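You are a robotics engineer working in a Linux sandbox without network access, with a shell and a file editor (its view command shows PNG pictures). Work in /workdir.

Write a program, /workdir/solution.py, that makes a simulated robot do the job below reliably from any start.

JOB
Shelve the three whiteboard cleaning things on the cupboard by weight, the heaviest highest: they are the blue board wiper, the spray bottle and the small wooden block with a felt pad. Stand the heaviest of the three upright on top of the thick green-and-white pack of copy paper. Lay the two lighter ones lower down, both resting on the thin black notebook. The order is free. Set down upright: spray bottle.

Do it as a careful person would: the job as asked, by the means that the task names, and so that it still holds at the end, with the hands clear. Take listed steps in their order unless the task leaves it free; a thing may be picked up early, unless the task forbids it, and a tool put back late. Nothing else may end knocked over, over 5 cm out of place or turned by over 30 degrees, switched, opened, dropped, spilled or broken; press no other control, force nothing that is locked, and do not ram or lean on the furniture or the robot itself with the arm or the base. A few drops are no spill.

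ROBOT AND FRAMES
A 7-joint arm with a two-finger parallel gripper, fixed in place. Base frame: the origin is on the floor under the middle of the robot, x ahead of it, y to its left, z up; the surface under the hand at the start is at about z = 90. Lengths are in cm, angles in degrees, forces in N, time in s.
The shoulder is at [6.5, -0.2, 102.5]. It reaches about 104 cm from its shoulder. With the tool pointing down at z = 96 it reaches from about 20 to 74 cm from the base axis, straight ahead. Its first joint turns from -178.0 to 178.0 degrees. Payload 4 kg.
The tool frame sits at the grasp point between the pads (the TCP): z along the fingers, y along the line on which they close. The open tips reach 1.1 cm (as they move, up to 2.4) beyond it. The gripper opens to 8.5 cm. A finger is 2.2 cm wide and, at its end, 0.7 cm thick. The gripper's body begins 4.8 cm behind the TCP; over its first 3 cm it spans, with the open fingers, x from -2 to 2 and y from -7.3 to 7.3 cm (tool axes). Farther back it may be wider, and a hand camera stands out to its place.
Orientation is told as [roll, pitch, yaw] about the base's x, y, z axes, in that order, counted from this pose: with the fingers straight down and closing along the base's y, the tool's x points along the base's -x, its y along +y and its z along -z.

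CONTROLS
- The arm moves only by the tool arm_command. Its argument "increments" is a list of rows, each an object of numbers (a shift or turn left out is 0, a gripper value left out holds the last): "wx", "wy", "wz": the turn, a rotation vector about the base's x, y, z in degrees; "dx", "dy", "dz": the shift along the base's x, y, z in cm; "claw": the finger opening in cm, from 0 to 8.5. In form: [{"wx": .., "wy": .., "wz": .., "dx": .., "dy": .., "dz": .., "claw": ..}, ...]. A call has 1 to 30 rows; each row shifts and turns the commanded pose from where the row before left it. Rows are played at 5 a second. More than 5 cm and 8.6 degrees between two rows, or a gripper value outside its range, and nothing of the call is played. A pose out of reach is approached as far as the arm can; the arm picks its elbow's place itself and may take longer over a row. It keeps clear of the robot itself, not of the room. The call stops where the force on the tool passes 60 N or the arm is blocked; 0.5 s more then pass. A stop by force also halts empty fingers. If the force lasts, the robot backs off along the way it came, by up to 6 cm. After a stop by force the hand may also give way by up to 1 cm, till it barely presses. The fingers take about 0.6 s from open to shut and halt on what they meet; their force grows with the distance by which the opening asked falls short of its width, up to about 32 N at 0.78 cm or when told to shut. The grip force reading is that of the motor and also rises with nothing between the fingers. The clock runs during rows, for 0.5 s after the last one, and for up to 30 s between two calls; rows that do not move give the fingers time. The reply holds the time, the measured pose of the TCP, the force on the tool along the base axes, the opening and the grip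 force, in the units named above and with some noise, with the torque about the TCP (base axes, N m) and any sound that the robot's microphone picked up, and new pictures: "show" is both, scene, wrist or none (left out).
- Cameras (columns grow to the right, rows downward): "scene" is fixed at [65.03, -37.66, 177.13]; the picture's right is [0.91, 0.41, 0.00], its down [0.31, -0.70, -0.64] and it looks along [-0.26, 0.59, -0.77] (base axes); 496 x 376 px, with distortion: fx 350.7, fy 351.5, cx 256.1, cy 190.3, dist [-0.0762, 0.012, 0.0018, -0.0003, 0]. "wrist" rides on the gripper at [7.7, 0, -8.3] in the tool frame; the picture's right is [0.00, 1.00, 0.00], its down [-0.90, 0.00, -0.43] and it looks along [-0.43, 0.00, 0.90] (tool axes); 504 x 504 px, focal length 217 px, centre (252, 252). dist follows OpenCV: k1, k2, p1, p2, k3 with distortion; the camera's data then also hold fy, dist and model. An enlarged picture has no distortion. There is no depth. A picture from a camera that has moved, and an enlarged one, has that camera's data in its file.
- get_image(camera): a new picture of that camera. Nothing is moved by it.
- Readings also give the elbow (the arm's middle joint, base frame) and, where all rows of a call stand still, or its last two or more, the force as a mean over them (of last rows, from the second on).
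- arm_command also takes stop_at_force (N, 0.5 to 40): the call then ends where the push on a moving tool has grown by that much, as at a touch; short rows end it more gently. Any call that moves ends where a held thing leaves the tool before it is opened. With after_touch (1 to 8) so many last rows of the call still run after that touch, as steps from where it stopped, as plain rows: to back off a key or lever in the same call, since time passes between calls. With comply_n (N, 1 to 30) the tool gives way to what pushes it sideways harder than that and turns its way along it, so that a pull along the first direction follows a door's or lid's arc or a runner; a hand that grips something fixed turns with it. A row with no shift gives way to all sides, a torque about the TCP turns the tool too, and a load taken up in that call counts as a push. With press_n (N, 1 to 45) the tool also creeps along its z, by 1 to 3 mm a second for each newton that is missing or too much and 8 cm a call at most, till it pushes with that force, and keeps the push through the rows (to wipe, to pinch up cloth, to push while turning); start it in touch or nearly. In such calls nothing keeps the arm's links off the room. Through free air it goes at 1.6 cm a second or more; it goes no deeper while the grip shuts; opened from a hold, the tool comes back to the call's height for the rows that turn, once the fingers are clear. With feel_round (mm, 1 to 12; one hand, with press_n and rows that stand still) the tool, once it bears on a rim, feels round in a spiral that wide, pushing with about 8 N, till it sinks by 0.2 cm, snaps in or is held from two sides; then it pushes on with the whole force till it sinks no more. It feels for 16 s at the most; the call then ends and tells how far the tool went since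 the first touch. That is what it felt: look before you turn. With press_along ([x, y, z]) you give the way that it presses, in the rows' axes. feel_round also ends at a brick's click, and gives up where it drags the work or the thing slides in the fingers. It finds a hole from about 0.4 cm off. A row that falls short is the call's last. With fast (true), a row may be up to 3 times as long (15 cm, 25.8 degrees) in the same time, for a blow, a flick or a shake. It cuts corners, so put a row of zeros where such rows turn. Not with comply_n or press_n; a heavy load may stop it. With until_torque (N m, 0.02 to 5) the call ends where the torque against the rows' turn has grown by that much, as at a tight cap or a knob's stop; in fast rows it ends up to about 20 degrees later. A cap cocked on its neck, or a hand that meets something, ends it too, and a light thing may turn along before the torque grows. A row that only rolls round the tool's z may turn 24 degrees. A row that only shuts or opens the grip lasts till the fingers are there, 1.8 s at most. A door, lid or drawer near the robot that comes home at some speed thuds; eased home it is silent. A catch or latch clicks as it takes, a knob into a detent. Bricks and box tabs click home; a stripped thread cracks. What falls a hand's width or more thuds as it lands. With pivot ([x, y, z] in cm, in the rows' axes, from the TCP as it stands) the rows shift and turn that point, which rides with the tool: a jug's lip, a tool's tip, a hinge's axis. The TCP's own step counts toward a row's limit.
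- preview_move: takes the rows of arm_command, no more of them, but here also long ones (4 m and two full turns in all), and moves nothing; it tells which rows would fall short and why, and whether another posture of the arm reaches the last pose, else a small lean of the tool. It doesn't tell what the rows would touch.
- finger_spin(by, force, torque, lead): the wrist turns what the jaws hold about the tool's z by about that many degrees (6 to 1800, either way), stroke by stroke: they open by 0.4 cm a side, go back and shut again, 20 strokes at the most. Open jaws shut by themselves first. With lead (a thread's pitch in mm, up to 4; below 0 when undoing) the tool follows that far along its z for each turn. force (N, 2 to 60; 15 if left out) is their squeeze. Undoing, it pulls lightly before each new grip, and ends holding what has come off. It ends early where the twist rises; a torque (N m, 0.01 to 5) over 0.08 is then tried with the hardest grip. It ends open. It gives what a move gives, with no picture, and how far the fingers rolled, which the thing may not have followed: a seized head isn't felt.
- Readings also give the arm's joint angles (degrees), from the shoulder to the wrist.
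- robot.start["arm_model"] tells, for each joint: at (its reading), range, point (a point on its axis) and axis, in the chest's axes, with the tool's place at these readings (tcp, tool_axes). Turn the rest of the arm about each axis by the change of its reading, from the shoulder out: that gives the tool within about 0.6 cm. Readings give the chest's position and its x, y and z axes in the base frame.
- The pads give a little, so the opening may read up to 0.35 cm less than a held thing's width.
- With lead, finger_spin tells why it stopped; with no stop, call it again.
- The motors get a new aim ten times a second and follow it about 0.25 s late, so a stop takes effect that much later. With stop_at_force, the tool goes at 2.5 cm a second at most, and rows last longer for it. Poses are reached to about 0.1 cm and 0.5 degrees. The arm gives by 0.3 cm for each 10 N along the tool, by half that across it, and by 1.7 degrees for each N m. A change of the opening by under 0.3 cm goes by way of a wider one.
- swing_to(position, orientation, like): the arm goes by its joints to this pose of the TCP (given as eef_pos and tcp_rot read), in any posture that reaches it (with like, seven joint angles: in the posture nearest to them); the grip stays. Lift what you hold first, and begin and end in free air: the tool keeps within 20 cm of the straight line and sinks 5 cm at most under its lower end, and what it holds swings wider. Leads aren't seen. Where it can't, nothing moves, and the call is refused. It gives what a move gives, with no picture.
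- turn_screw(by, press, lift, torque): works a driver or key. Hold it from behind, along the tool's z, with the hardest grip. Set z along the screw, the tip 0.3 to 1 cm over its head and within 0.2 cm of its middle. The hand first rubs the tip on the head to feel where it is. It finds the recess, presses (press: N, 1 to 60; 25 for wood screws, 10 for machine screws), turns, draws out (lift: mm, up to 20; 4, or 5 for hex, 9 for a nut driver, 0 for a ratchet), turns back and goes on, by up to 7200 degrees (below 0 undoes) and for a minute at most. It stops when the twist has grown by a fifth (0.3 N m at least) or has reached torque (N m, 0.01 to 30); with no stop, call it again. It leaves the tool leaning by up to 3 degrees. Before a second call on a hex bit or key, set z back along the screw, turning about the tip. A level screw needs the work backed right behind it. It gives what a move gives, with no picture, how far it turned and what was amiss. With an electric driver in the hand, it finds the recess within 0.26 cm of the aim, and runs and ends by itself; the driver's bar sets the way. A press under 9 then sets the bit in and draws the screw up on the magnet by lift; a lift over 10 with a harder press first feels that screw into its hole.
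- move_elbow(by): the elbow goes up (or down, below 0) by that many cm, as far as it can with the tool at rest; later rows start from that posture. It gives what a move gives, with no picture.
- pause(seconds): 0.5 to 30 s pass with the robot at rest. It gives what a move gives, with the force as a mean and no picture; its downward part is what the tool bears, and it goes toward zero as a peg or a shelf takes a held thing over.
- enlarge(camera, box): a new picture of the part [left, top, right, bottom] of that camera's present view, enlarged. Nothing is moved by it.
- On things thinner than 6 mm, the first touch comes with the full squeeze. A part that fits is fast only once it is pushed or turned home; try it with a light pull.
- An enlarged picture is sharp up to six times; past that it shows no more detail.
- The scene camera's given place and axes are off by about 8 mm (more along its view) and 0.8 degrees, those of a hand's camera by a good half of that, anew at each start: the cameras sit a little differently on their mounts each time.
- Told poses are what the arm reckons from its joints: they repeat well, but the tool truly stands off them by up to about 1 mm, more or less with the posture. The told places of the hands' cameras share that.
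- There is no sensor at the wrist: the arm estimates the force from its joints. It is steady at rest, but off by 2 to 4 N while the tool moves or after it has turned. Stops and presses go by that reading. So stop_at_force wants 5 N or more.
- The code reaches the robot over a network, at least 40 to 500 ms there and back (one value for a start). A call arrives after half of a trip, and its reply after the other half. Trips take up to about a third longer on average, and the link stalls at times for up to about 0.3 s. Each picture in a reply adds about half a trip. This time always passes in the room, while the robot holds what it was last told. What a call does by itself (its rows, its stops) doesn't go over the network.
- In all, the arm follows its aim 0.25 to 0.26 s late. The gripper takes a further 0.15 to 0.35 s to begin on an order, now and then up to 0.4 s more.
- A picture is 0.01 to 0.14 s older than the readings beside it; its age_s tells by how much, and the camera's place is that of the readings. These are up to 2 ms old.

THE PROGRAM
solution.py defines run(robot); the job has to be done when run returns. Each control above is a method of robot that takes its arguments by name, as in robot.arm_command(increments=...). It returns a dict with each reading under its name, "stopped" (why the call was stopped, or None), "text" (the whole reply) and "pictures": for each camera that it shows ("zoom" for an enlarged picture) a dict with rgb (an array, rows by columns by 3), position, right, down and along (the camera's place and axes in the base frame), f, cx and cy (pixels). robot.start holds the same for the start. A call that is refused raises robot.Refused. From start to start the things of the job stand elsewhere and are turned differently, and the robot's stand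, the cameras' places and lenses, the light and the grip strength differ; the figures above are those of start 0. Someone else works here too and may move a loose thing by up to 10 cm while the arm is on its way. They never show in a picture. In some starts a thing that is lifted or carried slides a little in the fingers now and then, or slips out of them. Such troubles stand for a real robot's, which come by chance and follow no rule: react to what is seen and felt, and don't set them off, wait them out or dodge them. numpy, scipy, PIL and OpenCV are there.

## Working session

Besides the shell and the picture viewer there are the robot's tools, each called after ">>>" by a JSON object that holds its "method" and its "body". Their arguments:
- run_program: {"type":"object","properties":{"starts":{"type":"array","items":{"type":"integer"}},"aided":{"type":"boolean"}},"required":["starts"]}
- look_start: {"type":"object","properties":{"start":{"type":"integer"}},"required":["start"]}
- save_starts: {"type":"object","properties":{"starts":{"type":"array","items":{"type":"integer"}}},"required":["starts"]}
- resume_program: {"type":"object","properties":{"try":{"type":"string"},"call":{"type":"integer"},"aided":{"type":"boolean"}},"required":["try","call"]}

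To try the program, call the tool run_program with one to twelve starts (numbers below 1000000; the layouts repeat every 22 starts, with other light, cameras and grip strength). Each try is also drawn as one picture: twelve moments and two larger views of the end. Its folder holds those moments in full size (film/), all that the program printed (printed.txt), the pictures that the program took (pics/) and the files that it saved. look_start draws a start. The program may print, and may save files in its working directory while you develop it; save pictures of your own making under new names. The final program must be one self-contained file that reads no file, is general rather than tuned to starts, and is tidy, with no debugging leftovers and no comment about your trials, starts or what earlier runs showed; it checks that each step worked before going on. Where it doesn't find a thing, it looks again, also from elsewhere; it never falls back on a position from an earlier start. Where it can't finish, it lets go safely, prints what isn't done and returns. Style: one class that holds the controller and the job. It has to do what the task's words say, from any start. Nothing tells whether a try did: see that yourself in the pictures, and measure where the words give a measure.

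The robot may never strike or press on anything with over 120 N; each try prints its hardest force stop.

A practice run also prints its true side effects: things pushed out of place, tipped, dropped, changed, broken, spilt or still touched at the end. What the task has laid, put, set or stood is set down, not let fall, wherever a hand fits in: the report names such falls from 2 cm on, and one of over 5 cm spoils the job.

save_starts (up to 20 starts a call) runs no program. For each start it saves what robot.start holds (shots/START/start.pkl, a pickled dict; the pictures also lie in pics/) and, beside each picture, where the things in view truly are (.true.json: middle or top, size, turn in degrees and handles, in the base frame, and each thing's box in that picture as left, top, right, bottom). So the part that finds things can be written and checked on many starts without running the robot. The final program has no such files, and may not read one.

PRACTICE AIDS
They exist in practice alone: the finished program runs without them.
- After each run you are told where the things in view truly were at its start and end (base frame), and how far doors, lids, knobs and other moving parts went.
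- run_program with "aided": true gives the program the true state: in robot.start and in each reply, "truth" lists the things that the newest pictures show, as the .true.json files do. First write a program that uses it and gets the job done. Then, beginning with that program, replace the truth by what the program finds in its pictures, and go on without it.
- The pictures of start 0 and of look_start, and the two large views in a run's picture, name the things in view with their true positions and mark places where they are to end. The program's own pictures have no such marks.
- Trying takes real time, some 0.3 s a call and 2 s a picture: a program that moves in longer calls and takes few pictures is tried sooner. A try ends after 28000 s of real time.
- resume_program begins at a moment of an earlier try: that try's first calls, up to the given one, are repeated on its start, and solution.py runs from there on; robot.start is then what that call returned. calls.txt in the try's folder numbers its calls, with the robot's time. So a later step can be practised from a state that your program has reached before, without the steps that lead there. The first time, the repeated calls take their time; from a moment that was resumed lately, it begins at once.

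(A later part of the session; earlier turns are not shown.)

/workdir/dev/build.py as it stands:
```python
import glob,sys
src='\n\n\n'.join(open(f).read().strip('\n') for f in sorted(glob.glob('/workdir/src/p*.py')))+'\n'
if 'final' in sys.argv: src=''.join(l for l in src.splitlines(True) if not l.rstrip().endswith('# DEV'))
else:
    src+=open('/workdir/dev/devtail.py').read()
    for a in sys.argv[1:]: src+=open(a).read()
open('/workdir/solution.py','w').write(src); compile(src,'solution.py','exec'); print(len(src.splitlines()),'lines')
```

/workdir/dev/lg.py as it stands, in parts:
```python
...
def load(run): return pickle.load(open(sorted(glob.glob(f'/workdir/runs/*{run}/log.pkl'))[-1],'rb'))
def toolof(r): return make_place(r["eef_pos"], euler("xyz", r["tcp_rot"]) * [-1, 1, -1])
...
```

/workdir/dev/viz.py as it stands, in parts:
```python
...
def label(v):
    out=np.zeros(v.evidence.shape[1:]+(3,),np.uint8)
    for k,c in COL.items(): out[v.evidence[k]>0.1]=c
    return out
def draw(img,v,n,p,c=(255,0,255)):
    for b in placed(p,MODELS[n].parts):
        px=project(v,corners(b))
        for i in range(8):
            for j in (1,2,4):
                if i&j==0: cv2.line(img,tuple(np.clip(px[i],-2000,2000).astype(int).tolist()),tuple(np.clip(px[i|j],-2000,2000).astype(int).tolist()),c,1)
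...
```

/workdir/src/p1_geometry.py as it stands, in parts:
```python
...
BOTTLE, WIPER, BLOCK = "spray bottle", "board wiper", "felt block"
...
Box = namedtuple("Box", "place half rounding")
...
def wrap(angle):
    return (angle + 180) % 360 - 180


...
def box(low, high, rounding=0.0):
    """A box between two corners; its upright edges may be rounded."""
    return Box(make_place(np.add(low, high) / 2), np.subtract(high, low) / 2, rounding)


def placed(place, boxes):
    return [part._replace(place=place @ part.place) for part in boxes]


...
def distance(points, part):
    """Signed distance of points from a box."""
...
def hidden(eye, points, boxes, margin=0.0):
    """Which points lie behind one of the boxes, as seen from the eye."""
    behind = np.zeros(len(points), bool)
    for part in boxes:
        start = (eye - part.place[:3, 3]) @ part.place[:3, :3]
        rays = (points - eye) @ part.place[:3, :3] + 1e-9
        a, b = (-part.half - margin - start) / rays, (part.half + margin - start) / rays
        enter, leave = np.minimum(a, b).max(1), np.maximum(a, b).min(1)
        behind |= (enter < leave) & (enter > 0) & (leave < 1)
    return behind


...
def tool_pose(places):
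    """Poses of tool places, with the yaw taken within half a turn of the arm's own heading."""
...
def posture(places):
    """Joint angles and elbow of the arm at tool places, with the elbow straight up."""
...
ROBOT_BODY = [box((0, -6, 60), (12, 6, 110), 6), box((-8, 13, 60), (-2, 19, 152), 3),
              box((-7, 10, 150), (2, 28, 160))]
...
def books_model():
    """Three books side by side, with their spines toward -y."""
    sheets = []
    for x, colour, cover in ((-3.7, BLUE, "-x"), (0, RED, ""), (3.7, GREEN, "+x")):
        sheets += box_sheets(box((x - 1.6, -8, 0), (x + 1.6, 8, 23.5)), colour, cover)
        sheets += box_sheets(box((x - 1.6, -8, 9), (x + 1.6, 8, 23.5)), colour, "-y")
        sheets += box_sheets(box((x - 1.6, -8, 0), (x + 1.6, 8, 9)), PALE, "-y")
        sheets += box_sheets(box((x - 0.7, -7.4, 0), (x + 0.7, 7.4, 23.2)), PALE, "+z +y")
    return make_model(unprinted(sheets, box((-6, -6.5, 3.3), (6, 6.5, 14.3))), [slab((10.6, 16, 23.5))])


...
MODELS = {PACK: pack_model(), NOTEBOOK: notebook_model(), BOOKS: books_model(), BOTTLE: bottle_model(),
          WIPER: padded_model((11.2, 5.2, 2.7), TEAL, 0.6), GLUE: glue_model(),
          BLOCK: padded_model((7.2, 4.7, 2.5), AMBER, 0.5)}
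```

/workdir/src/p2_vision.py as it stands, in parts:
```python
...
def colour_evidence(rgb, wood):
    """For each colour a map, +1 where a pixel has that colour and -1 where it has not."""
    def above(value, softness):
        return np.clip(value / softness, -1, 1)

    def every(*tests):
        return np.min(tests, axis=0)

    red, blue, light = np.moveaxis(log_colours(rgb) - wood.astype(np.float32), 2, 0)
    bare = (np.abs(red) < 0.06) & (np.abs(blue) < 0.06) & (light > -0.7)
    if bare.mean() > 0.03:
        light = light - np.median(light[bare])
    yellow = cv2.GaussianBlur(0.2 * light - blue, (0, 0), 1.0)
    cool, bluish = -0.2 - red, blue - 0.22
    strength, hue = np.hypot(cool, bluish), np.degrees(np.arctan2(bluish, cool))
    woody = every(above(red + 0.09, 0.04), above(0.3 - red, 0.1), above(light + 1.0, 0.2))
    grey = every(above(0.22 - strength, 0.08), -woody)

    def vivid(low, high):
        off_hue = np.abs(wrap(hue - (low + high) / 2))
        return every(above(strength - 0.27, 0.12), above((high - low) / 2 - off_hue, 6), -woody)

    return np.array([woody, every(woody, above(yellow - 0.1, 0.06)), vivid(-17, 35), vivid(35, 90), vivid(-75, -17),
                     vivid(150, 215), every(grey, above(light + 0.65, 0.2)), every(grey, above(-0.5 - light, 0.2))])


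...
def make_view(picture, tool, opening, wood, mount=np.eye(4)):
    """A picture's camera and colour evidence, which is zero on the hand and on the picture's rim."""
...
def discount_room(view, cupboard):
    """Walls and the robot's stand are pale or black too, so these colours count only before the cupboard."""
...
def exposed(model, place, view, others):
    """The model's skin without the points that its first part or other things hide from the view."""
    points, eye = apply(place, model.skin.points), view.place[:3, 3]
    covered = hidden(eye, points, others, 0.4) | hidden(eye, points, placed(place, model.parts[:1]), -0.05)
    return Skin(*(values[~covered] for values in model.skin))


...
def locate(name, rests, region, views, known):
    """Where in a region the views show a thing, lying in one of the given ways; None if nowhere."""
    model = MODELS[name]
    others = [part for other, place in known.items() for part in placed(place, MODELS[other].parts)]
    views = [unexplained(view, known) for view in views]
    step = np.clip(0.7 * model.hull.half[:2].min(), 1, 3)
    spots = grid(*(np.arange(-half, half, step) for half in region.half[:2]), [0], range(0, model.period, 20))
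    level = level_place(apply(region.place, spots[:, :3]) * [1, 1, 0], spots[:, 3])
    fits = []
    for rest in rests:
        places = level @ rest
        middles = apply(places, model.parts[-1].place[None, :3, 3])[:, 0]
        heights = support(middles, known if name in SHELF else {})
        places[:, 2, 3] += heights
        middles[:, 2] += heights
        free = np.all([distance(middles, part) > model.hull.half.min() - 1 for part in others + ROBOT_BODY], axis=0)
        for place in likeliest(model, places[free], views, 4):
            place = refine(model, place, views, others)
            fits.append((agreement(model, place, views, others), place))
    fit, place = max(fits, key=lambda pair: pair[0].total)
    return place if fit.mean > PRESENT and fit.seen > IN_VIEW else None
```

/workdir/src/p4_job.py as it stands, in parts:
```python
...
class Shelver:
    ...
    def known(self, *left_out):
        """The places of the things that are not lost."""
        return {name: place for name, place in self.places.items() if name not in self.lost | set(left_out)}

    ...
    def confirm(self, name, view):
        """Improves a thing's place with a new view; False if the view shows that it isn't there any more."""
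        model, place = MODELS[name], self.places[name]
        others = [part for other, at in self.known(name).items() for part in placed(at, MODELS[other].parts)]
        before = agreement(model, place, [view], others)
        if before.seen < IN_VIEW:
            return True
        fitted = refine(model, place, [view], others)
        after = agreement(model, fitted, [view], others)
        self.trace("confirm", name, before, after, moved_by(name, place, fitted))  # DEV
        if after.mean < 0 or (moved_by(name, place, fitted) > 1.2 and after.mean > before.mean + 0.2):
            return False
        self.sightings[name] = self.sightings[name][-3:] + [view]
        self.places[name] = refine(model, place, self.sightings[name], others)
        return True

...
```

View /workdir/runs/008_start18/film.png

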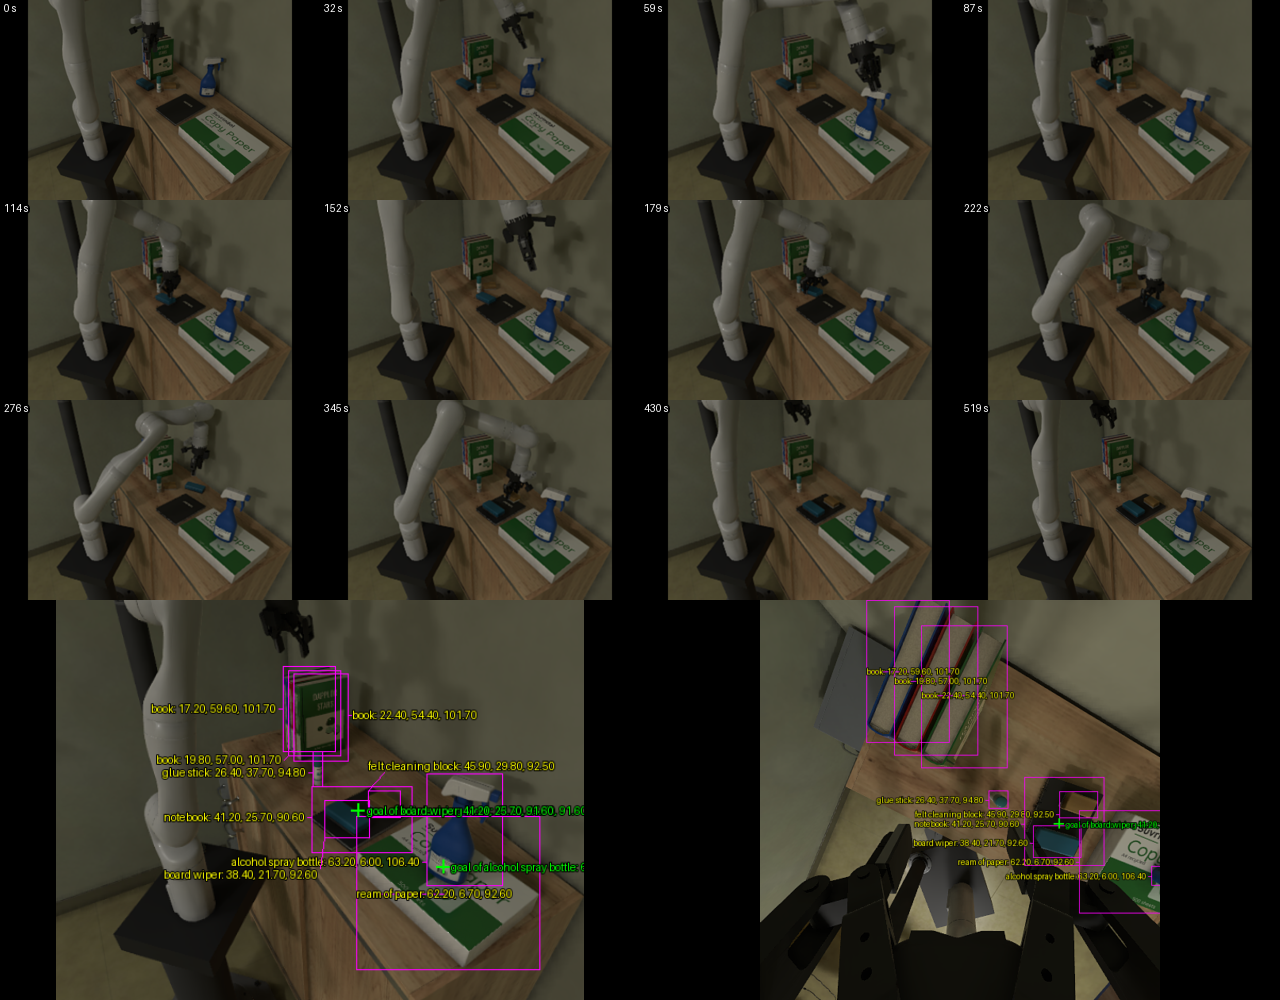

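```bash
cd /workdir/dev && cat > seat.py <<'EOF'
from lg import *
NM={BOTTLE:'alcohol spray bottle',WIPER:'board wiper',BLOCK:'felt cleaning block'}
for run in sys.argv[1:]:
  L=load(run); n=-1; cur=None; last=None
  for name,k,r,t in L:
    if name=='trace':
        if k[0]=='grip': cur=k[1]; last=None
        continue
    n+=1
    if 'eef_pos' in r: R=r
    if cur and 'truth' in r and R['grip_force']>8:
        for th in r['truth']:
            if th['name']==NM[cur]:
                T=toolof(R); c=(np.array(th['centre'])-T[:3,3])@T[:3,:3]; v=np.r_[c,th['foot_top_z'][0]-T[2,3],wrap(th['yaw']-tool_pose(T)[3])/10]
                if last is None or np.abs(v-last).max()>0.25: print(run,n,cur,v.round(1),R['grip_width'],R['grip_force'],{a:b for a,b in th.items() if a in('tilt','lean')}); last=v
EOF
python3 seat.py start18; python3 lg.py start18 100 135 -v; cat > show.py <<'EOF'
from lg import *
from viz import label,draw,dots
def states(L):
    n=-1; out={}; S=None; pend=[]
    for name,k,r,t in L:
        if name=='trace':
            S=r
            for p in pend: out[p]=out[p][:2]+(S,)
            pend=[]; continue
        n+=1
        if 'eef_pos' in r: R=r
        if name=='get_image': out[n]=(r['pictures']['wrist'],R,S); pend.append(n)
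    return out
if __name__=='__main__':
  ims=[]
  for a in sys.argv[1:]:
    if not a.isdigit(): St=states(load(a)); continue
    p,R,S=St[int(a)]; v=make_view(p,toolof(R),R['grip_width'],S['wood'],S['mount']); discount_room(v,Box(*S['cupboard']))
    im=p['rgb'].copy(); lb=label(v)
    for k,pl in S['places'].items(): draw(lb,v,k,pl)
    ims.append(np.vstack([im,lb]))
  out=np.hstack(ims); cv2.imwrite('/workdir/my/viz.png',cv2.resize(out,None,fx=min(1,1500/out.shape[1]),fy=min(1,1500/out.shape[1]),interpolation=cv2.INTER_AREA)[...,::-1])
EOF
python3 show.py start18 13 23 31 60
```

```text
start18 24 spray bottle [ -4.2   0.    9.4 -21.5  18. ] 2.4 31.8 {'tilt': 0}
start18 25 spray bottle [ -5.3   0.1  11.6 -23.9  18. ] 2.4 32.4 {'tilt': 0}
start18 26 spray bottle [ -5.2   0.   11.6 -23.9 -18. ] 2.4 32.0 {'tilt': 0}
start18 28 spray bottle [ -5.4  -0.   11.8 -24.2  18. ] 2.4 31.6 {'tilt': 0}
start18 55 board wiper [ 1.3  0.   1.3 -2.7 -0. ] 5.37 31.5 {'tilt': 0}
start18 61 board wiper [ 3.  -0.6  4.7 -7.1  0. ] 0.0 25.7 {'tilt': 11}
start18 62 board wiper [  3.5   0.   14.7 -17.   -0.1] 0.0 25.6 {'tilt': 11}
start18 64 board wiper [-11.3  -0.   23.4 -27.6   4. ] 0.0 25.7 {'tilt': 11}
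start18 66 board wiper [-23.7  11.5  28.6 -38.    8. ] 0.0 25.6 {'tilt': 11}
start18 68 board wiper [-20.6   1.2  29.8 -37.9   9.5] 0.0 25.9 {'tilt': 11}
start18 70 board wiper [-23.2  -9.1  28.7 -37.9  11. ] 0.0 25.7 {'tilt': 11}
start18 72 board wiper [-31.8 -27.   24.9 -38.   14. ] 0.0 26.0 {'tilt': 11}
start18 88 board wiper [ 1.7 -0.  -0.  -2.6 18. ] 5.21 31.6 {'tilt': 11}
start18 90 board wiper [  1.6   0.   -0.1  -2.6 -18. ] 5.21 31.4 {'tilt': 11}
start18 98 board wiper [ 1.7 -0.  -0.  -2.6 18. ] 5.21 32.2 {'tilt': 11}
start18 115 board wiper [ 0.1  0.   1.1 -2.4 -0.1] 5.21 31.6 {'tilt': 0}
start18 150 board wiper [ 0.1 -0.   1.1 -2.4  0. ] 5.21 31.2 {'tilt': 0}
start18 177 felt block [ 0.4 -0.   1.3 -2.7 18. ] 4.72 29.5 {'tilt': 0}
start18 179 felt block [  0.4   0.    1.4  -2.7 -18. ] 4.72 29.5 {'tilt': 0}
100 arm_c 11  t197 [ 46.   29.4 103.7 -34.7   0.  -10. ] w 7.16 fz 1.1 
101 get_image 
       note 0.12>0.13(0.9) 1.9; boar 0.82>0.88(1.0) 0.5; glue 0.39>0.41(0.8) 0.1; felt 0.72>0.75(1.0) 0.4;
   grip board wiper [ 45.7  29.4  93.7 145.5   0.   -0. ] [8.5 5.2 5.2]
102 arm_c 2 claw t200 [ 46.   29.4 103.7 -34.7  -0.1 -10. ] w 8.53 fz 1.2 
103 arm_c 20  t205 [ 45.9  29.4 103.7  55.4   0.2  -4.7] w 8.53 fz 1.2 
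104 get_image 
       pack 0.83>0.86(0.4) 0.6; note -0.26>-0.15(0.9) 2.6; boar 0.76>0.76(1.0) 0.2; glue 0.20>0.31(0.8) 0.3; felt 0.76>0.77(0.8) 0.4;
   find notebook None
105 arm_c 20  t211 [ 45.6  29.4 103.6 145.1   0.3   0.5] w 8.53 fz 0.9 
106 get_image 
       pack 0.90>0.97(0.4) 2.0; boar 0.79>0.82(1.0) 0.4;
107 arm_c 2  t212 [ 45.7  29.3 103.6 145.5   0.3   0.5] w 8.53 fz 0.6 
108 pause   t214 F [1.96, 3.51, 0.6] 
109 arm_c 11 G t217 [ 45.7  29.3  98.2 145.5   0.3   0.5] w 8.53 fz 2.3 
110 get_image 
       boar 0.76>0.81(1.0) 0.4;
111 arm_c 2  t218 [ 46.   29.1  98.2 145.5   0.2   0.5] w 8.53 fz 2.3 
112 pause   t220 F [-1.93, -1.25, 2.45] 
113 arm_c 9 G t222 [ 46.   29.1  93.7 145.6   0.2   0.4] w 8.53 fz -1.5 
114 get_image 
       boar 0.83>0.85(1.0) 0.2;
115 arm_c 2 claw t225 [ 46.   29.1  93.7 145.6   0.2   0.4] w 5.21 fz -2.1 
116 arm_c 7  t227 [ 46.   29.1  97.2 145.5   0.2   0.4] w 5.21 fz -2.9 
117 arm_c 7  t230 [ 46.5  37.9  97.  157.6   0.2   0.4] w 5.21 fz -1.4 
118 get_image 
119 arm_c 7  t233 [ 45.6  45.4  95.8 165.5   0.2   0.3] w 5.21 fz -0.8 
120 get_image 
       felt 0.55>0.61(0.4) 0.3;
121 pause   t235 F [3.05, 0.85, -0.97] 
122 arm_c 18 G t239 [ 45.6  45.4  92.4 165.5   0.2   0.4] w 5.21 fz 0.5 stopped in row 17: the force on the tool changed by as much 
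123 pause   t240 F [-0.01, 0.41, 0.23] 
124 arm_c 5 G t242 [ 45.6  45.5  92.4 165.9   0.    0.4] w 5.21 fz 0.3 stopped in row 3: the force on the tool changed by as much a
125 pause   t243 F [-0.42, -1.2, -0.08] 
126 arm_c 2 claw t245 [ 45.6  45.5  92.4 165.9   0.    0.4] w 7.21 fz -0.8 
127 arm_c 11  t248 [ 45.7  45.5 102.5 165.9   0.    0.4] w 7.21 fz -0.5 
128 get_image 
       boar 0.77>0.78(1.0) 0.2; felt 0.65>0.72(0.8) 0.5;
129 arm_c 10  t251 [ 30.8  42.6 113.7 121.1  -0.1   3.9] w 7.21 fz -2.1 
130 get_image 
       boar 0.74>0.76(1.0) 0.3; glue -0.20>-0.10(1.0) 0.5; felt 0.64>0.71(1.0) 0.5;
   find glue stick None
131 arm_c 10  t254 [ 15.9  39.8 125.   76.   -0.2   8. ] w 7.21 fz -2.6 
132 get_image 
       pack 0.78>0.80(0.5) 0.4; book 0.55>0.64(0.7) 0.5; boar 0.71>0.71(1.0) 0.1; felt 0.61>0.66(1.0) 0.5;
133 arm_c 8  t258 [ 33.6  30.4 125.   47.7   0.    7.9] w 7.21 fz -2.2 
134 get_image 
       pack 0.74>0.75(0.8) 0.4; book 0.57>0.65(0.7) 0.8; boar 0.69>0.70(1.0) 0.3; felt 0.65>0.69(1.0) 0.5;
135 arm_c 9  t261 [ 44.9  13.  124.9  18.8   0.1   7.9] w 7.21 fz -3.2 
```

View /workdir/my/viz.png

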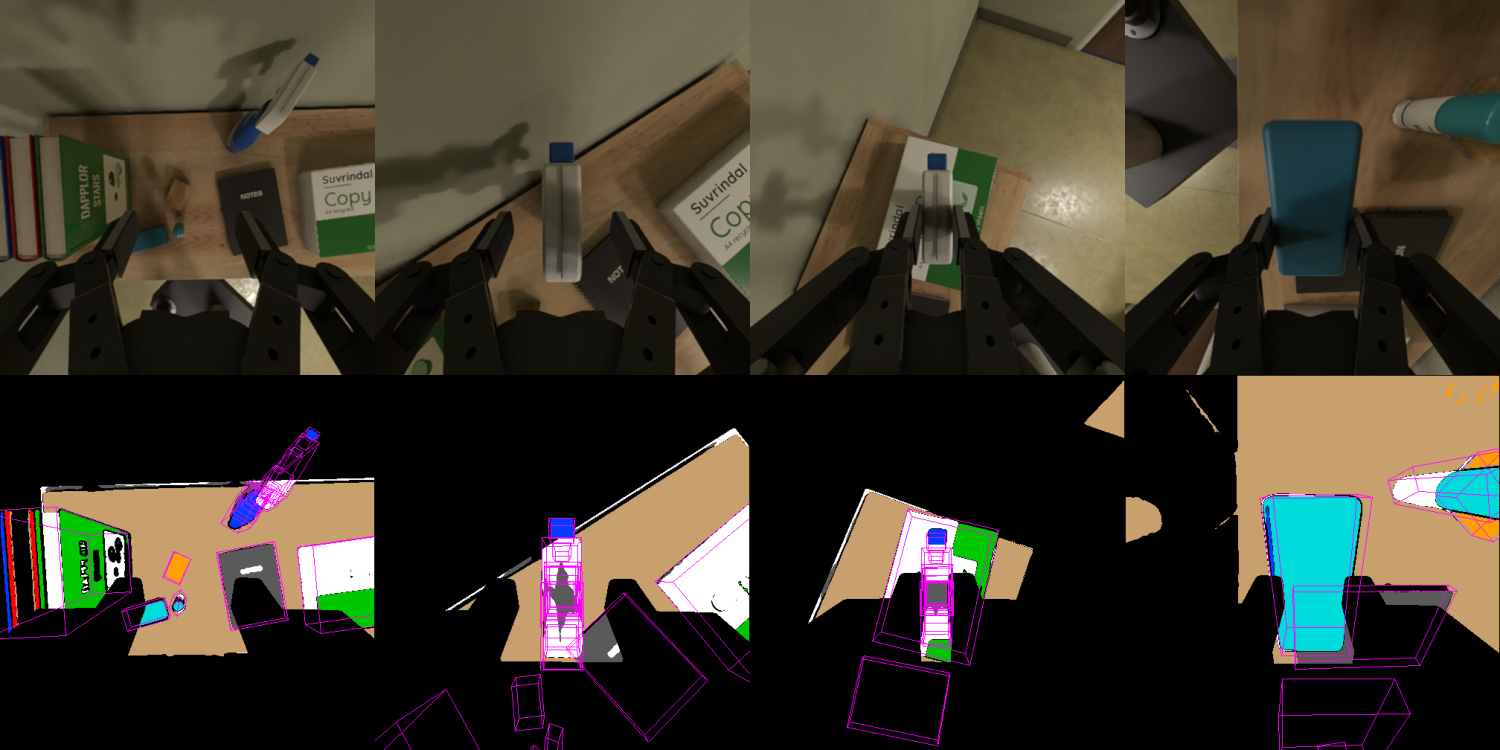

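```bash
cd /workdir && python3 - <<'EOF'
def sub(p,*pairs):
    s=open(p).read()
    for a,b in pairs:
        assert s.count(a)==1,(p,a,s.count(a)); s=s.replace(a,b)
    open(p,'w').write(s)
open('dev/ed.py','w').write('''def sub(p,*pairs):
    import glob
    p=glob.glob(f'/workdir/src/{p}*')[0]; s=open(p).read()
    for a,b in pairs:
        assert s.count(a)==1,(p,a,s.count(a)); s=s.replace(a,b)
    open(p,'w').write(s)
def between(p,a,b,new):
    import glob
    p=glob.glob(f'/workdir/src/{p}*')[0]; s=open(p).read(); assert s.count(a)==1,(a,s.count(a))
    i=s.index(a); j=s.index(b,i+1) if b else len(s); open(p,'w').write(s[:i]+new+s[j:])
''')
sub('src/p1_geometry.py',('''"""Which points lie behind one of the boxes, as seen from the eye."""''','''"""Which points lie in or behind one of the boxes, as seen from the eye."""'''),("(enter > 0) & (leave < 1)","(enter > 0) & (enter < 1)"),
 ("box((x - 0.7, -7.4, 0), (x + 0.7, 7.4, 23.2))","box((x - 0.7, -7.4, 0), (x + 0.7, 7.6, 23.2))"))
sub('src/p2_vision.py',("placed(place, model.parts[:1]), -0.05)","placed(place, model.parts[:-1][:1]), -0.05)"),
 ("every(grey, above(light + 0.65, 0.2)), every(grey, above(-0.5 - light, 0.2))])","every(grey, np.maximum(above(light + 0.65, 0.2), 0.05)),\n                     every(grey, above(-0.5 - light, 0.2))])"),
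 ("free = np.all([distance(middles, part) > model.hull.half.min() - 1 for part in others + ROBOT_BODY], axis=0)","free = np.all([distance(middles, part) > model.hull.half.min() - 1 for part in others + ROBOT_BODY], axis=0)"))
sub('src/p4_job.py',("others = [part for other, at in self.known(name).items() for part in placed(at, MODELS[other].parts)]","others = [part for other, at in self.places.items() if other != name for part in placed(at, MODELS[other].parts)]"))
EOF
cd dev; python3 - <<'EOF'
from lg import *
L=load('start18'); n=-1
for name,k,r,t in L:
    if name=='trace': continue
    n+=1
    if name=='arm_command' and len(k['increments'])>5 and n<135 and 'stop_at_force' not in k:
        q,e=posture(toolof(r)); print(n,np.round(r['joint angles']),q.round(),(r['elbow']-e).round(1))
EOF
cd ..; python3 dev/build.py
```

```text
5 [22.  9. 13. 59. -3. 97.  2.] [13. 10.  0. 58. -0. 97. -0.] [-0.2  0.5 -0. ]
7 [41.  9. -2. 58.  1. 97. -1.] [43.  9.  0. 59.  0. 97. -0.] [ 0.5 -0.6 -0. ]
9 [ 60.  10. -18.  58.   5.  97.  -3.] [74.  9.  0. 58.  0. 97. -1.] [ 2.2 -0.5 -0.1]
12 [ 53.  10. -10.  66.   9.  82. -19.] [ 61.  10.   0.  66.   7.  82. -17.] [ 1.4 -0.7 -0.1]
14 [ 53.  20.  -2.  62.  20.  76. -42.] [ 54.  20.   0.  62.  19.  76. -41.] [ 0.7 -0.5 -0. ]
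25 [ 50.  25.  -1.  62.  20.  69. -42.] [ 51.  25.   0.  63.  20.  69. -42.] [ 0.5 -0.5 -0. ]
26 [ 48.  20.   5.  62.  22.  79. -52.] [ 45.  20.   0.  62.  25.  80. -54.] [-0.2  0.2 -0. ]
28 [ 37.  17.   9.  67.  19.  76. -47.] [ 32.  17.   0.  66.  23.  77. -50.] [-0.4  0.5  0. ]
30 [ 25.  18.  13.  65.  15.  74. -40.] [ 17.  18.   0.  64.  20.  75. -43.] [-0.4  1.1 -0. ]
38 [ 29.  15.  12.  53.  17.  89. -40.] [ 22.  15.   0.  53.  22.  90. -43.] [-0.4  0.9 -0. ]
41 [28.  1.  3. 82. -2. 77.  9.] [25.  1.  0. 82. -1. 77.  9.] [ 0.2 -0.5  0. ]
43 [37.  3. -9. 93. -5. 75. 48.] [46.  2.  0. 93. -5. 75. 48.] [ 0.6 -0.6 -0.1]
45 [ 54.  14. -25.  96.   8.  66.  70.] [74. 12.  0. 97.  1. 66. 76.] [ 3.8 -0.9 -0.3]
56 [ 56.  18. -23. 103.  10.  55.  67.] [ 74.  16.   0. 104.   1.  54.  75.] [ 4.4 -1.1 -0.4]
57 [ 46.  10. -31. 107.   5.  60. 101.] [ 73.   8.   0. 107.  -2.  59. 107.] [ 3.7 -1.  -0.2]
59 [ 32.   5. -20. 111.   2.  61.  93.] [ 51.   4.   0. 112.  -0.  61.  95.] [ 1.2 -1.1 -0.1]
61 [ 32.  17. -14. 102.   4.  60.  98.] [ 43.  16.   0. 102.  -0.  60. 103.] [ 2.1 -2.  -0.1]
62 [ 31.  12. -15.  89.   3.  78. 100.] [ 43.  11.   0.  89.  -0.  78. 103.] [ 1.7 -1.7 -0.1]
64 [ 38.  11. -13.  72.  -7.  90.  54.] [ 48.  11.   0.  72. -10.  90.  57.] [ 1.6 -1.3 -0.1]
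66 [ 55.  10. -14.  58.   4.  89.  -2.] [65.  9.  0. 58.  0. 89. -0.] [ 1.7 -0.8 -0.1]
68 [44.  7. -8. 61.  1. 88. -1.] [50.  6.  0. 61.  0. 88.  0.] [ 0.8 -0.7 -0. ]
70 [34.  9. -1. 59. -0. 89.  0.] [35.  9.  0. 59. -0. 89.  0.] [ 0.3 -0.6 -0. ]
72 [15.  9. 12. 59. -3. 89.  2.] [ 6.  9.  0. 58.  0. 89. -0.] [-0.1  0.5  0. ]
75 [ 32.   8.   5.  78.   4.  88. -45.] [ 29.   9.   0.  78.   5.  88. -46.] [ 0.1 -0.1 -0. ]
78 [ 44.  15.   4.  94. -11.  74. -72.] [ 41.  15.   0.  94. -10.  73. -73.] [-0.1 -0.  -0. ]
89 [ 45.  18.   3. 102. -12.  62. -71.] [ 43.  18.   0. 102. -11.  62. -72.] [ 0.  -0.1 -0.1]
92 [ 35.  31.   5.  80. -12.  74. -62.] [ 32.  31.   0.  80. -10.  74. -64.] [-0.4  0.5  0.1]
100 [ 34.  29.   6.  70. -12.  86. -62.] [ 31.  29.   0.  70.  -9.  85. -64.] [-0.3  0.5 -0. ]
103 [ 30.  30. -12.  68.   7.  87.  14.] [37. 30.  0. 69.  1. 86. 18.] [ 1.9 -2.4 -0.2]
105 [ 17.  30. -34.  73.  16.  82.  96.] [ 36.  26.   0.  74.  -0.  80. 109.] [ 5.1 -5.7 -1.2]
116 [ 16.  33. -33.  81.  18.  72.  95.] [ 36.  29.   0.  82.  -0.  69. 110.] [ 5.4 -6.3 -1.4]
117 [ 26.  41. -34.  67.  22.  78. 100.] [ 43.  37.   0.  68.  -0.  75. 115.] [ 6.5 -5.8 -1.8]
119 [ 35.  49. -34.  55.  25.  83. 103.] [ 49.  45.   0.  56.  -0.  80. 117.] [ 6.6 -4.7 -2. ]
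127 [ 37.  47. -34.  45.  24.  93. 106.] [ 49.  44.   0.  46.  -0.  91. 117.] [ 5.7 -4.  -1.7]
129 [ 42.  27. -30.  59.  10.  95.  54.] [58. 24.  0. 59. -3. 95. 63.] [ 5.1 -2.6 -0.8]
131 [ 58.  12. -26.  57.   7. 104.  -5.] [ 76.  10.   0.  58.   0. 104.  -0.] [ 3.2 -0.5 -0.2]
133 [ 37.  11. -14.  57.   3. 104.  -3.] [ 48.  10.   0.  58.   0. 104.  -0.] [ 1.5 -1.3 -0.1]
1258 lines
```

>>> {"method": "run_program", "body": {"starts": [0,1,2,3,5,6], "aided": true}}

```text
start 0: the program ran to its end; ended at 263 s after 128 calls; force stops 0; side effects: none; picture: runs/009_start0/film.png
truly, at the start (base frame, cm): alcohol spray bottle middle [23.2, 49.9, 101.2], turned -138.0 degrees; ream of paper middle [68.8, 12.4, 92.6], turned -44.0 degrees; felt cleaning block middle [20.7, 33.4, 91.2], turned 139.0 degrees; notebook middle [44.6, 35.3, 90.6], turned 166.0 degrees; board wiper middle [3.5, 54.2, 91.3], turned 158.0 degrees; alcohol spray bottle trigger middle [25.5, 51.9, 108.0], turned to -0.0 degrees (shut 0.0, open 20.0); glue stick middle [26.4, 44.8, 94.8], turned 45.0 degrees; book middle [22.4, 61.4, 101.7], turned -45.0 degrees; book middle [19.8, 64.1, 101.7], turned -45.0 degrees; book middle [17.2, 66.7, 101.7], turned -45.0 degrees
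truly, at the end (base frame, cm): alcohol spray bottle middle [69.9, 11.7, 106.4], turned 162.0 degrees; ream of paper middle [68.8, 12.4, 92.6], turned -44.0 degrees; felt cleaning block middle [42.9, 29.5, 92.5], turned 171.0 degrees; notebook middle [44.6, 35.3, 90.6], turned 166.0 degrees; board wiper middle [45.7, 40.0, 92.6], turned 167.0 degrees; book middle [22.4, 61.4, 101.7], turned -45.0 degrees; book middle [19.8, 64.1, 101.7], turned -45.0 degrees; glue stick middle [26.4, 44.8, 94.8], turned 45.0 degrees; book middle [17.2, 66.7, 101.7], turned -45.0 degrees
truly, parts that move: alcohol spray bottle trigger turns from 0 (shut) to 20 (open) degrees: -0 at the start, -0 to -0 on the way, -0 at the end
All three things are shelved.

start 1: the program ran to its end; ended at 466 s after 273 calls; force stops 0; side effects: none; picture: runs/009_start1/film.png
truly, at the start (base frame, cm): alcohol spray bottle middle [39.5, 54.9, 101.2], turned -107.0 degrees; ream of paper middle [67.5, 22.7, 92.6], turned -32.0 degrees; felt cleaning block middle [20.1, 56.7, 91.2], turned -158.0 degrees; notebook middle [32.9, 34.3, 90.6], turned -27.0 degrees; board wiper middle [3.6, 51.4, 91.3], turned 161.0 degrees; glue stick middle [22.9, 48.3, 94.8], turned 45.0 degrees; book middle [18.9, 65.0, 101.7], turned -45.0 degrees; book middle [16.3, 67.6, 101.7], turned -45.0 degrees; book middle [13.7, 70.2, 101.7], turned -45.0 degrees; alcohol spray bottle trigger middle [40.4, 57.8, 108.0], turned to -0.0 degrees (shut 0.0, open 20.0)
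truly, at the end (base frame, cm): alcohol spray bottle middle [68.8, 23.0, 106.4], turned -151.0 degrees; ream of paper middle [67.5, 22.7, 92.6], turned -32.0 degrees; felt cleaning block middle [29.7, 55.0, 91.2], turned -157.0 degrees; notebook middle [32.9, 34.3, 90.6], turned -27.0 degrees; board wiper middle [35.2, 37.8, 92.6], turned 152.0 degrees; glue stick middle [22.9, 48.3, 94.8], turned 45.0 degrees; book middle [18.9, 65.0, 101.7], turned -45.0 degrees; book middle [16.3, 67.6, 101.7], turned -45.0 degrees; book middle [13.7, 70.2, 101.7], turned -45.0 degrees
truly, parts that move: alcohol spray bottle trigger turns from 0 (shut) to 20 (open) degrees: -0 at the start, -0 to -0 on the way, -0 at the end
Not done: ['board wiper', 'felt block']

start 2: the program ran to its end; ended at 212 s after 105 calls; force stops 0; side effects: none; picture: runs/009_start2/film.png
truly, at the start (base frame, cm): alcohol spray bottle middle [37.3, 61.7, 101.2], turned -173.0 degrees; ream of paper middle [57.3, 16.5, 92.6], turned 36.0 degrees; felt cleaning block middle [23.6, 55.8, 91.2], turned -45.0 degrees; notebook middle [41.1, 38.5, 90.6], turned -148.0 degrees; board wiper middle [7.6, 46.7, 91.3], turned -144.0 degrees; glue stick middle [22.9, 48.3, 94.8], turned 45.0 degrees; book middle [18.9, 65.0, 101.7], turned -45.0 degrees; book middle [16.3, 67.6, 101.7], turned -45.0 degrees; book middle [13.7, 70.2, 101.7], turned -45.0 degrees; alcohol spray bottle trigger middle [40.3, 62.1, 108.0], turned to -0.0 degrees (shut 0.0, open 20.0)
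truly, at the end (base frame, cm): alcohol spray bottle middle [58.1, 15.1, 106.4], turned 140.0 degrees; ream of paper middle [57.3, 16.5, 92.6], turned 36.0 degrees; felt cleaning block middle [41.2, 32.1, 92.5], turned -56.0 degrees; notebook middle [41.1, 38.5, 90.6], turned -148.0 degrees; board wiper middle [38.7, 42.4, 92.6], turned -149.0 degrees; book middle [18.9, 65.0, 101.7], turned -45.0 degrees; glue stick middle [22.9, 48.3, 94.8], turned 45.0 degrees; book middle [16.3, 67.6, 101.7], turned -45.0 degrees; book middle [13.7, 70.2, 101.7], turned -45.0 degrees
truly, parts that move: alcohol spray bottle trigger turns from 0 (shut) to 20 (open) degrees: -0 at the start, -0 to -0 on the way, -0 at the end
All three things are shelved.

start 3: the program ran to its end; ended at 267 s after 146 calls; force stops 0; side effects: none; picture: runs/009_start3/film.png
truly, at the start (base frame, cm): alcohol spray bottle middle [38.0, 61.1, 101.2], turned 154.0 degrees; ream of paper middle [68.5, 15.4, 92.6], turned 42.0 degrees; felt cleaning block middle [30.6, 32.7, 91.2], turned -175.0 degrees; notebook middle [54.5, 41.4, 90.6], turned -117.0 degrees; board wiper middle [27.6, 54.3, 91.3], turned -132.0 degrees; glue stick middle [26.4, 44.8, 94.8], turned 45.0 degrees; alcohol spray bottle trigger middle [40.8, 59.7, 108.0], turned to -0.0 degrees (shut 0.0, open 20.0); book middle [22.4, 61.4, 101.7], turned -45.0 degrees; book middle [19.8, 64.1, 101.7], turned -45.0 degrees
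truly, at the end (base frame, cm): alcohol spray bottle middle [69.3, 14.3, 106.4], turned 147.0 degrees; ream of paper middle [68.5, 15.4, 92.6], turned 42.0 degrees; felt cleaning block middle [57.6, 38.4, 92.5], turned 103.0 degrees; notebook middle [54.5, 41.4, 90.6], turned -117.0 degrees; board wiper middle [49.7, 43.4, 92.6], turned -116.0 degrees; glue stick middle [26.4, 44.8, 94.8], turned 45.0 degrees; book middle [22.4, 61.4, 101.7], turned -45.0 degrees; book middle [19.8, 64.1, 101.7], turned -45.0 degrees; book middle [17.2, 66.7, 101.7], turned -45.0 degrees
truly, parts that move: alcohol spray bottle trigger turns from 0 (shut) to 20 (open) degrees: -0 at the start, -0 to -0 on the way, -0 at the end
Setback: no clear route was found
All three things are shelved.

start 5: the program ran to its end; ended at 125 s after 81 calls; force stops 0; side effects: spray tipped; picture: runs/009_start5/film.png
truly, at the start (base frame, cm): alcohol spray bottle middle [22.7, 51.3, 101.2], turned -142.0 degrees; ream of paper middle [66.1, 7.6, 92.6], turned -145.0 degrees; felt cleaning block middle [15.8, 30.5, 91.2], turned -69.0 degrees; notebook middle [44.8, 32.2, 90.6], turned 55.0 degrees; board wiper middle [7.0, 47.3, 91.3], turned 98.0 degrees; glue stick middle [22.8, 41.2, 94.8], turned 45.0 degrees
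truly, at the end (base frame, cm): alcohol spray bottle middle [30.0, 60.2, 92.2], turned -173.0 degrees; ream of paper middle [66.1, 7.6, 92.6], turned -145.0 degrees; felt cleaning block middle [15.8, 30.5, 91.2], turned -69.0 degrees; notebook middle [44.8, 32.2, 90.6], turned 55.0 degrees; board wiper middle [7.0, 47.3, 91.3], turned 98.0 degrees
truly, parts that move: alcohol spray bottle trigger turns from 0 (shut) to 20 (open) degrees: -0 at the start, -0 to -0 on the way, -0 at the end
Setback: the load slipped out of the fingers
Setback: stopped in row 2: the held thing left the tool; the commanded pose is now the measured one
Setback: no grip on the spray bottle was found
Setback: no grip on the spray bottle was found
Setback: no grip on the spray bottle was found
Setback: no grip on the spray bottle was found
Setback: no grip on the spray bottle was found
Setback: no grip on the spray bottle was found
Setback: no grip on the spray bottle was found
Setback: no grip on the spray bottle was found
Setback: no grip on the spray bottle was found
Setback: no grip on the spray bottle was found
Setback: no grip on the spray bottle was found
Setback: no grip on the spray bottle was found
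Setback: no grip on the spray bottle was found
Setback: no grip on the spray bottle was found
Setback: no grip on the spray bottle was found
Setback: no grip on the spray bottle was found
Setback: no grip on the spray bottle was found
Setback: no grip on the spray bottle was found
Setback: no grip on the spray bottle was found
Setback: no grip on the spray bottle was found
Setback: no grip on the spray bottle was found
Setback: no grip on the spray bottle was found
Setback: no grip on the spray bottle was found
Setback: no grip on the spray bottle was found
Setback: no grip on the spray bottle was found
Not done: ['spray bottle', 'board wiper', 'felt block']

start 6: the program ran to its end; ended at 221 s after 122 calls; force stops 0; side effects: none; picture: runs/009_start6/film.png
truly, at the start (base frame, cm): alcohol spray bottle middle [55.5, 21.7, 101.2], turned 0.0 degrees; ream of paper middle [42.6, -36.6, 92.6], turned -13.0 degrees; felt cleaning block middle [39.7, 23.3, 91.2], turned 35.0 degrees; notebook middle [40.7, -5.7, 90.6], turned 36.0 degrees; board wiper middle [36.8, 36.1, 91.3], turned 28.0 degrees; alcohol spray bottle trigger middle [52.4, 21.7, 108.0], turned to -0.0 degrees (shut 0.0, open 20.0); book middle [54.3, 27.6, 101.7], turned -90.0 degrees; book middle [54.3, 31.3, 101.7], turned -90.0 degrees; book middle [54.3, 35.0, 101.7], turned -90.0 degrees; glue stick middle [45.3, 13.0, 94.8], turned 0.0 degrees
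truly, at the end (base frame, cm): alcohol spray bottle middle [37.3, -38.1, 106.4], turned -112.0 degrees; ream of paper middle [42.6, -36.6, 92.6], turned -13.0 degrees; felt cleaning block middle [45.2, -9.8, 92.5], turned 36.0 degrees; notebook middle [40.7, -5.7, 90.6], turned 36.0 degrees; board wiper middle [38.1, -1.4, 92.6], turned 36.0 degrees; book middle [54.3, 27.6, 101.7], turned -90.0 degrees; book middle [54.3, 31.3, 101.7], turned -90.0 degrees; book middle [54.3, 35.0, 101.7], turned -90.0 degrees; glue stick middle [45.3, 13.0, 94.8], turned 0.0 degrees
truly, parts that move: alcohol spray bottle trigger turns from 0 (shut) to 20 (open) degrees: -0 at the start, -0 to -0 on the way, -0 at the end
All three things are shelved.
```

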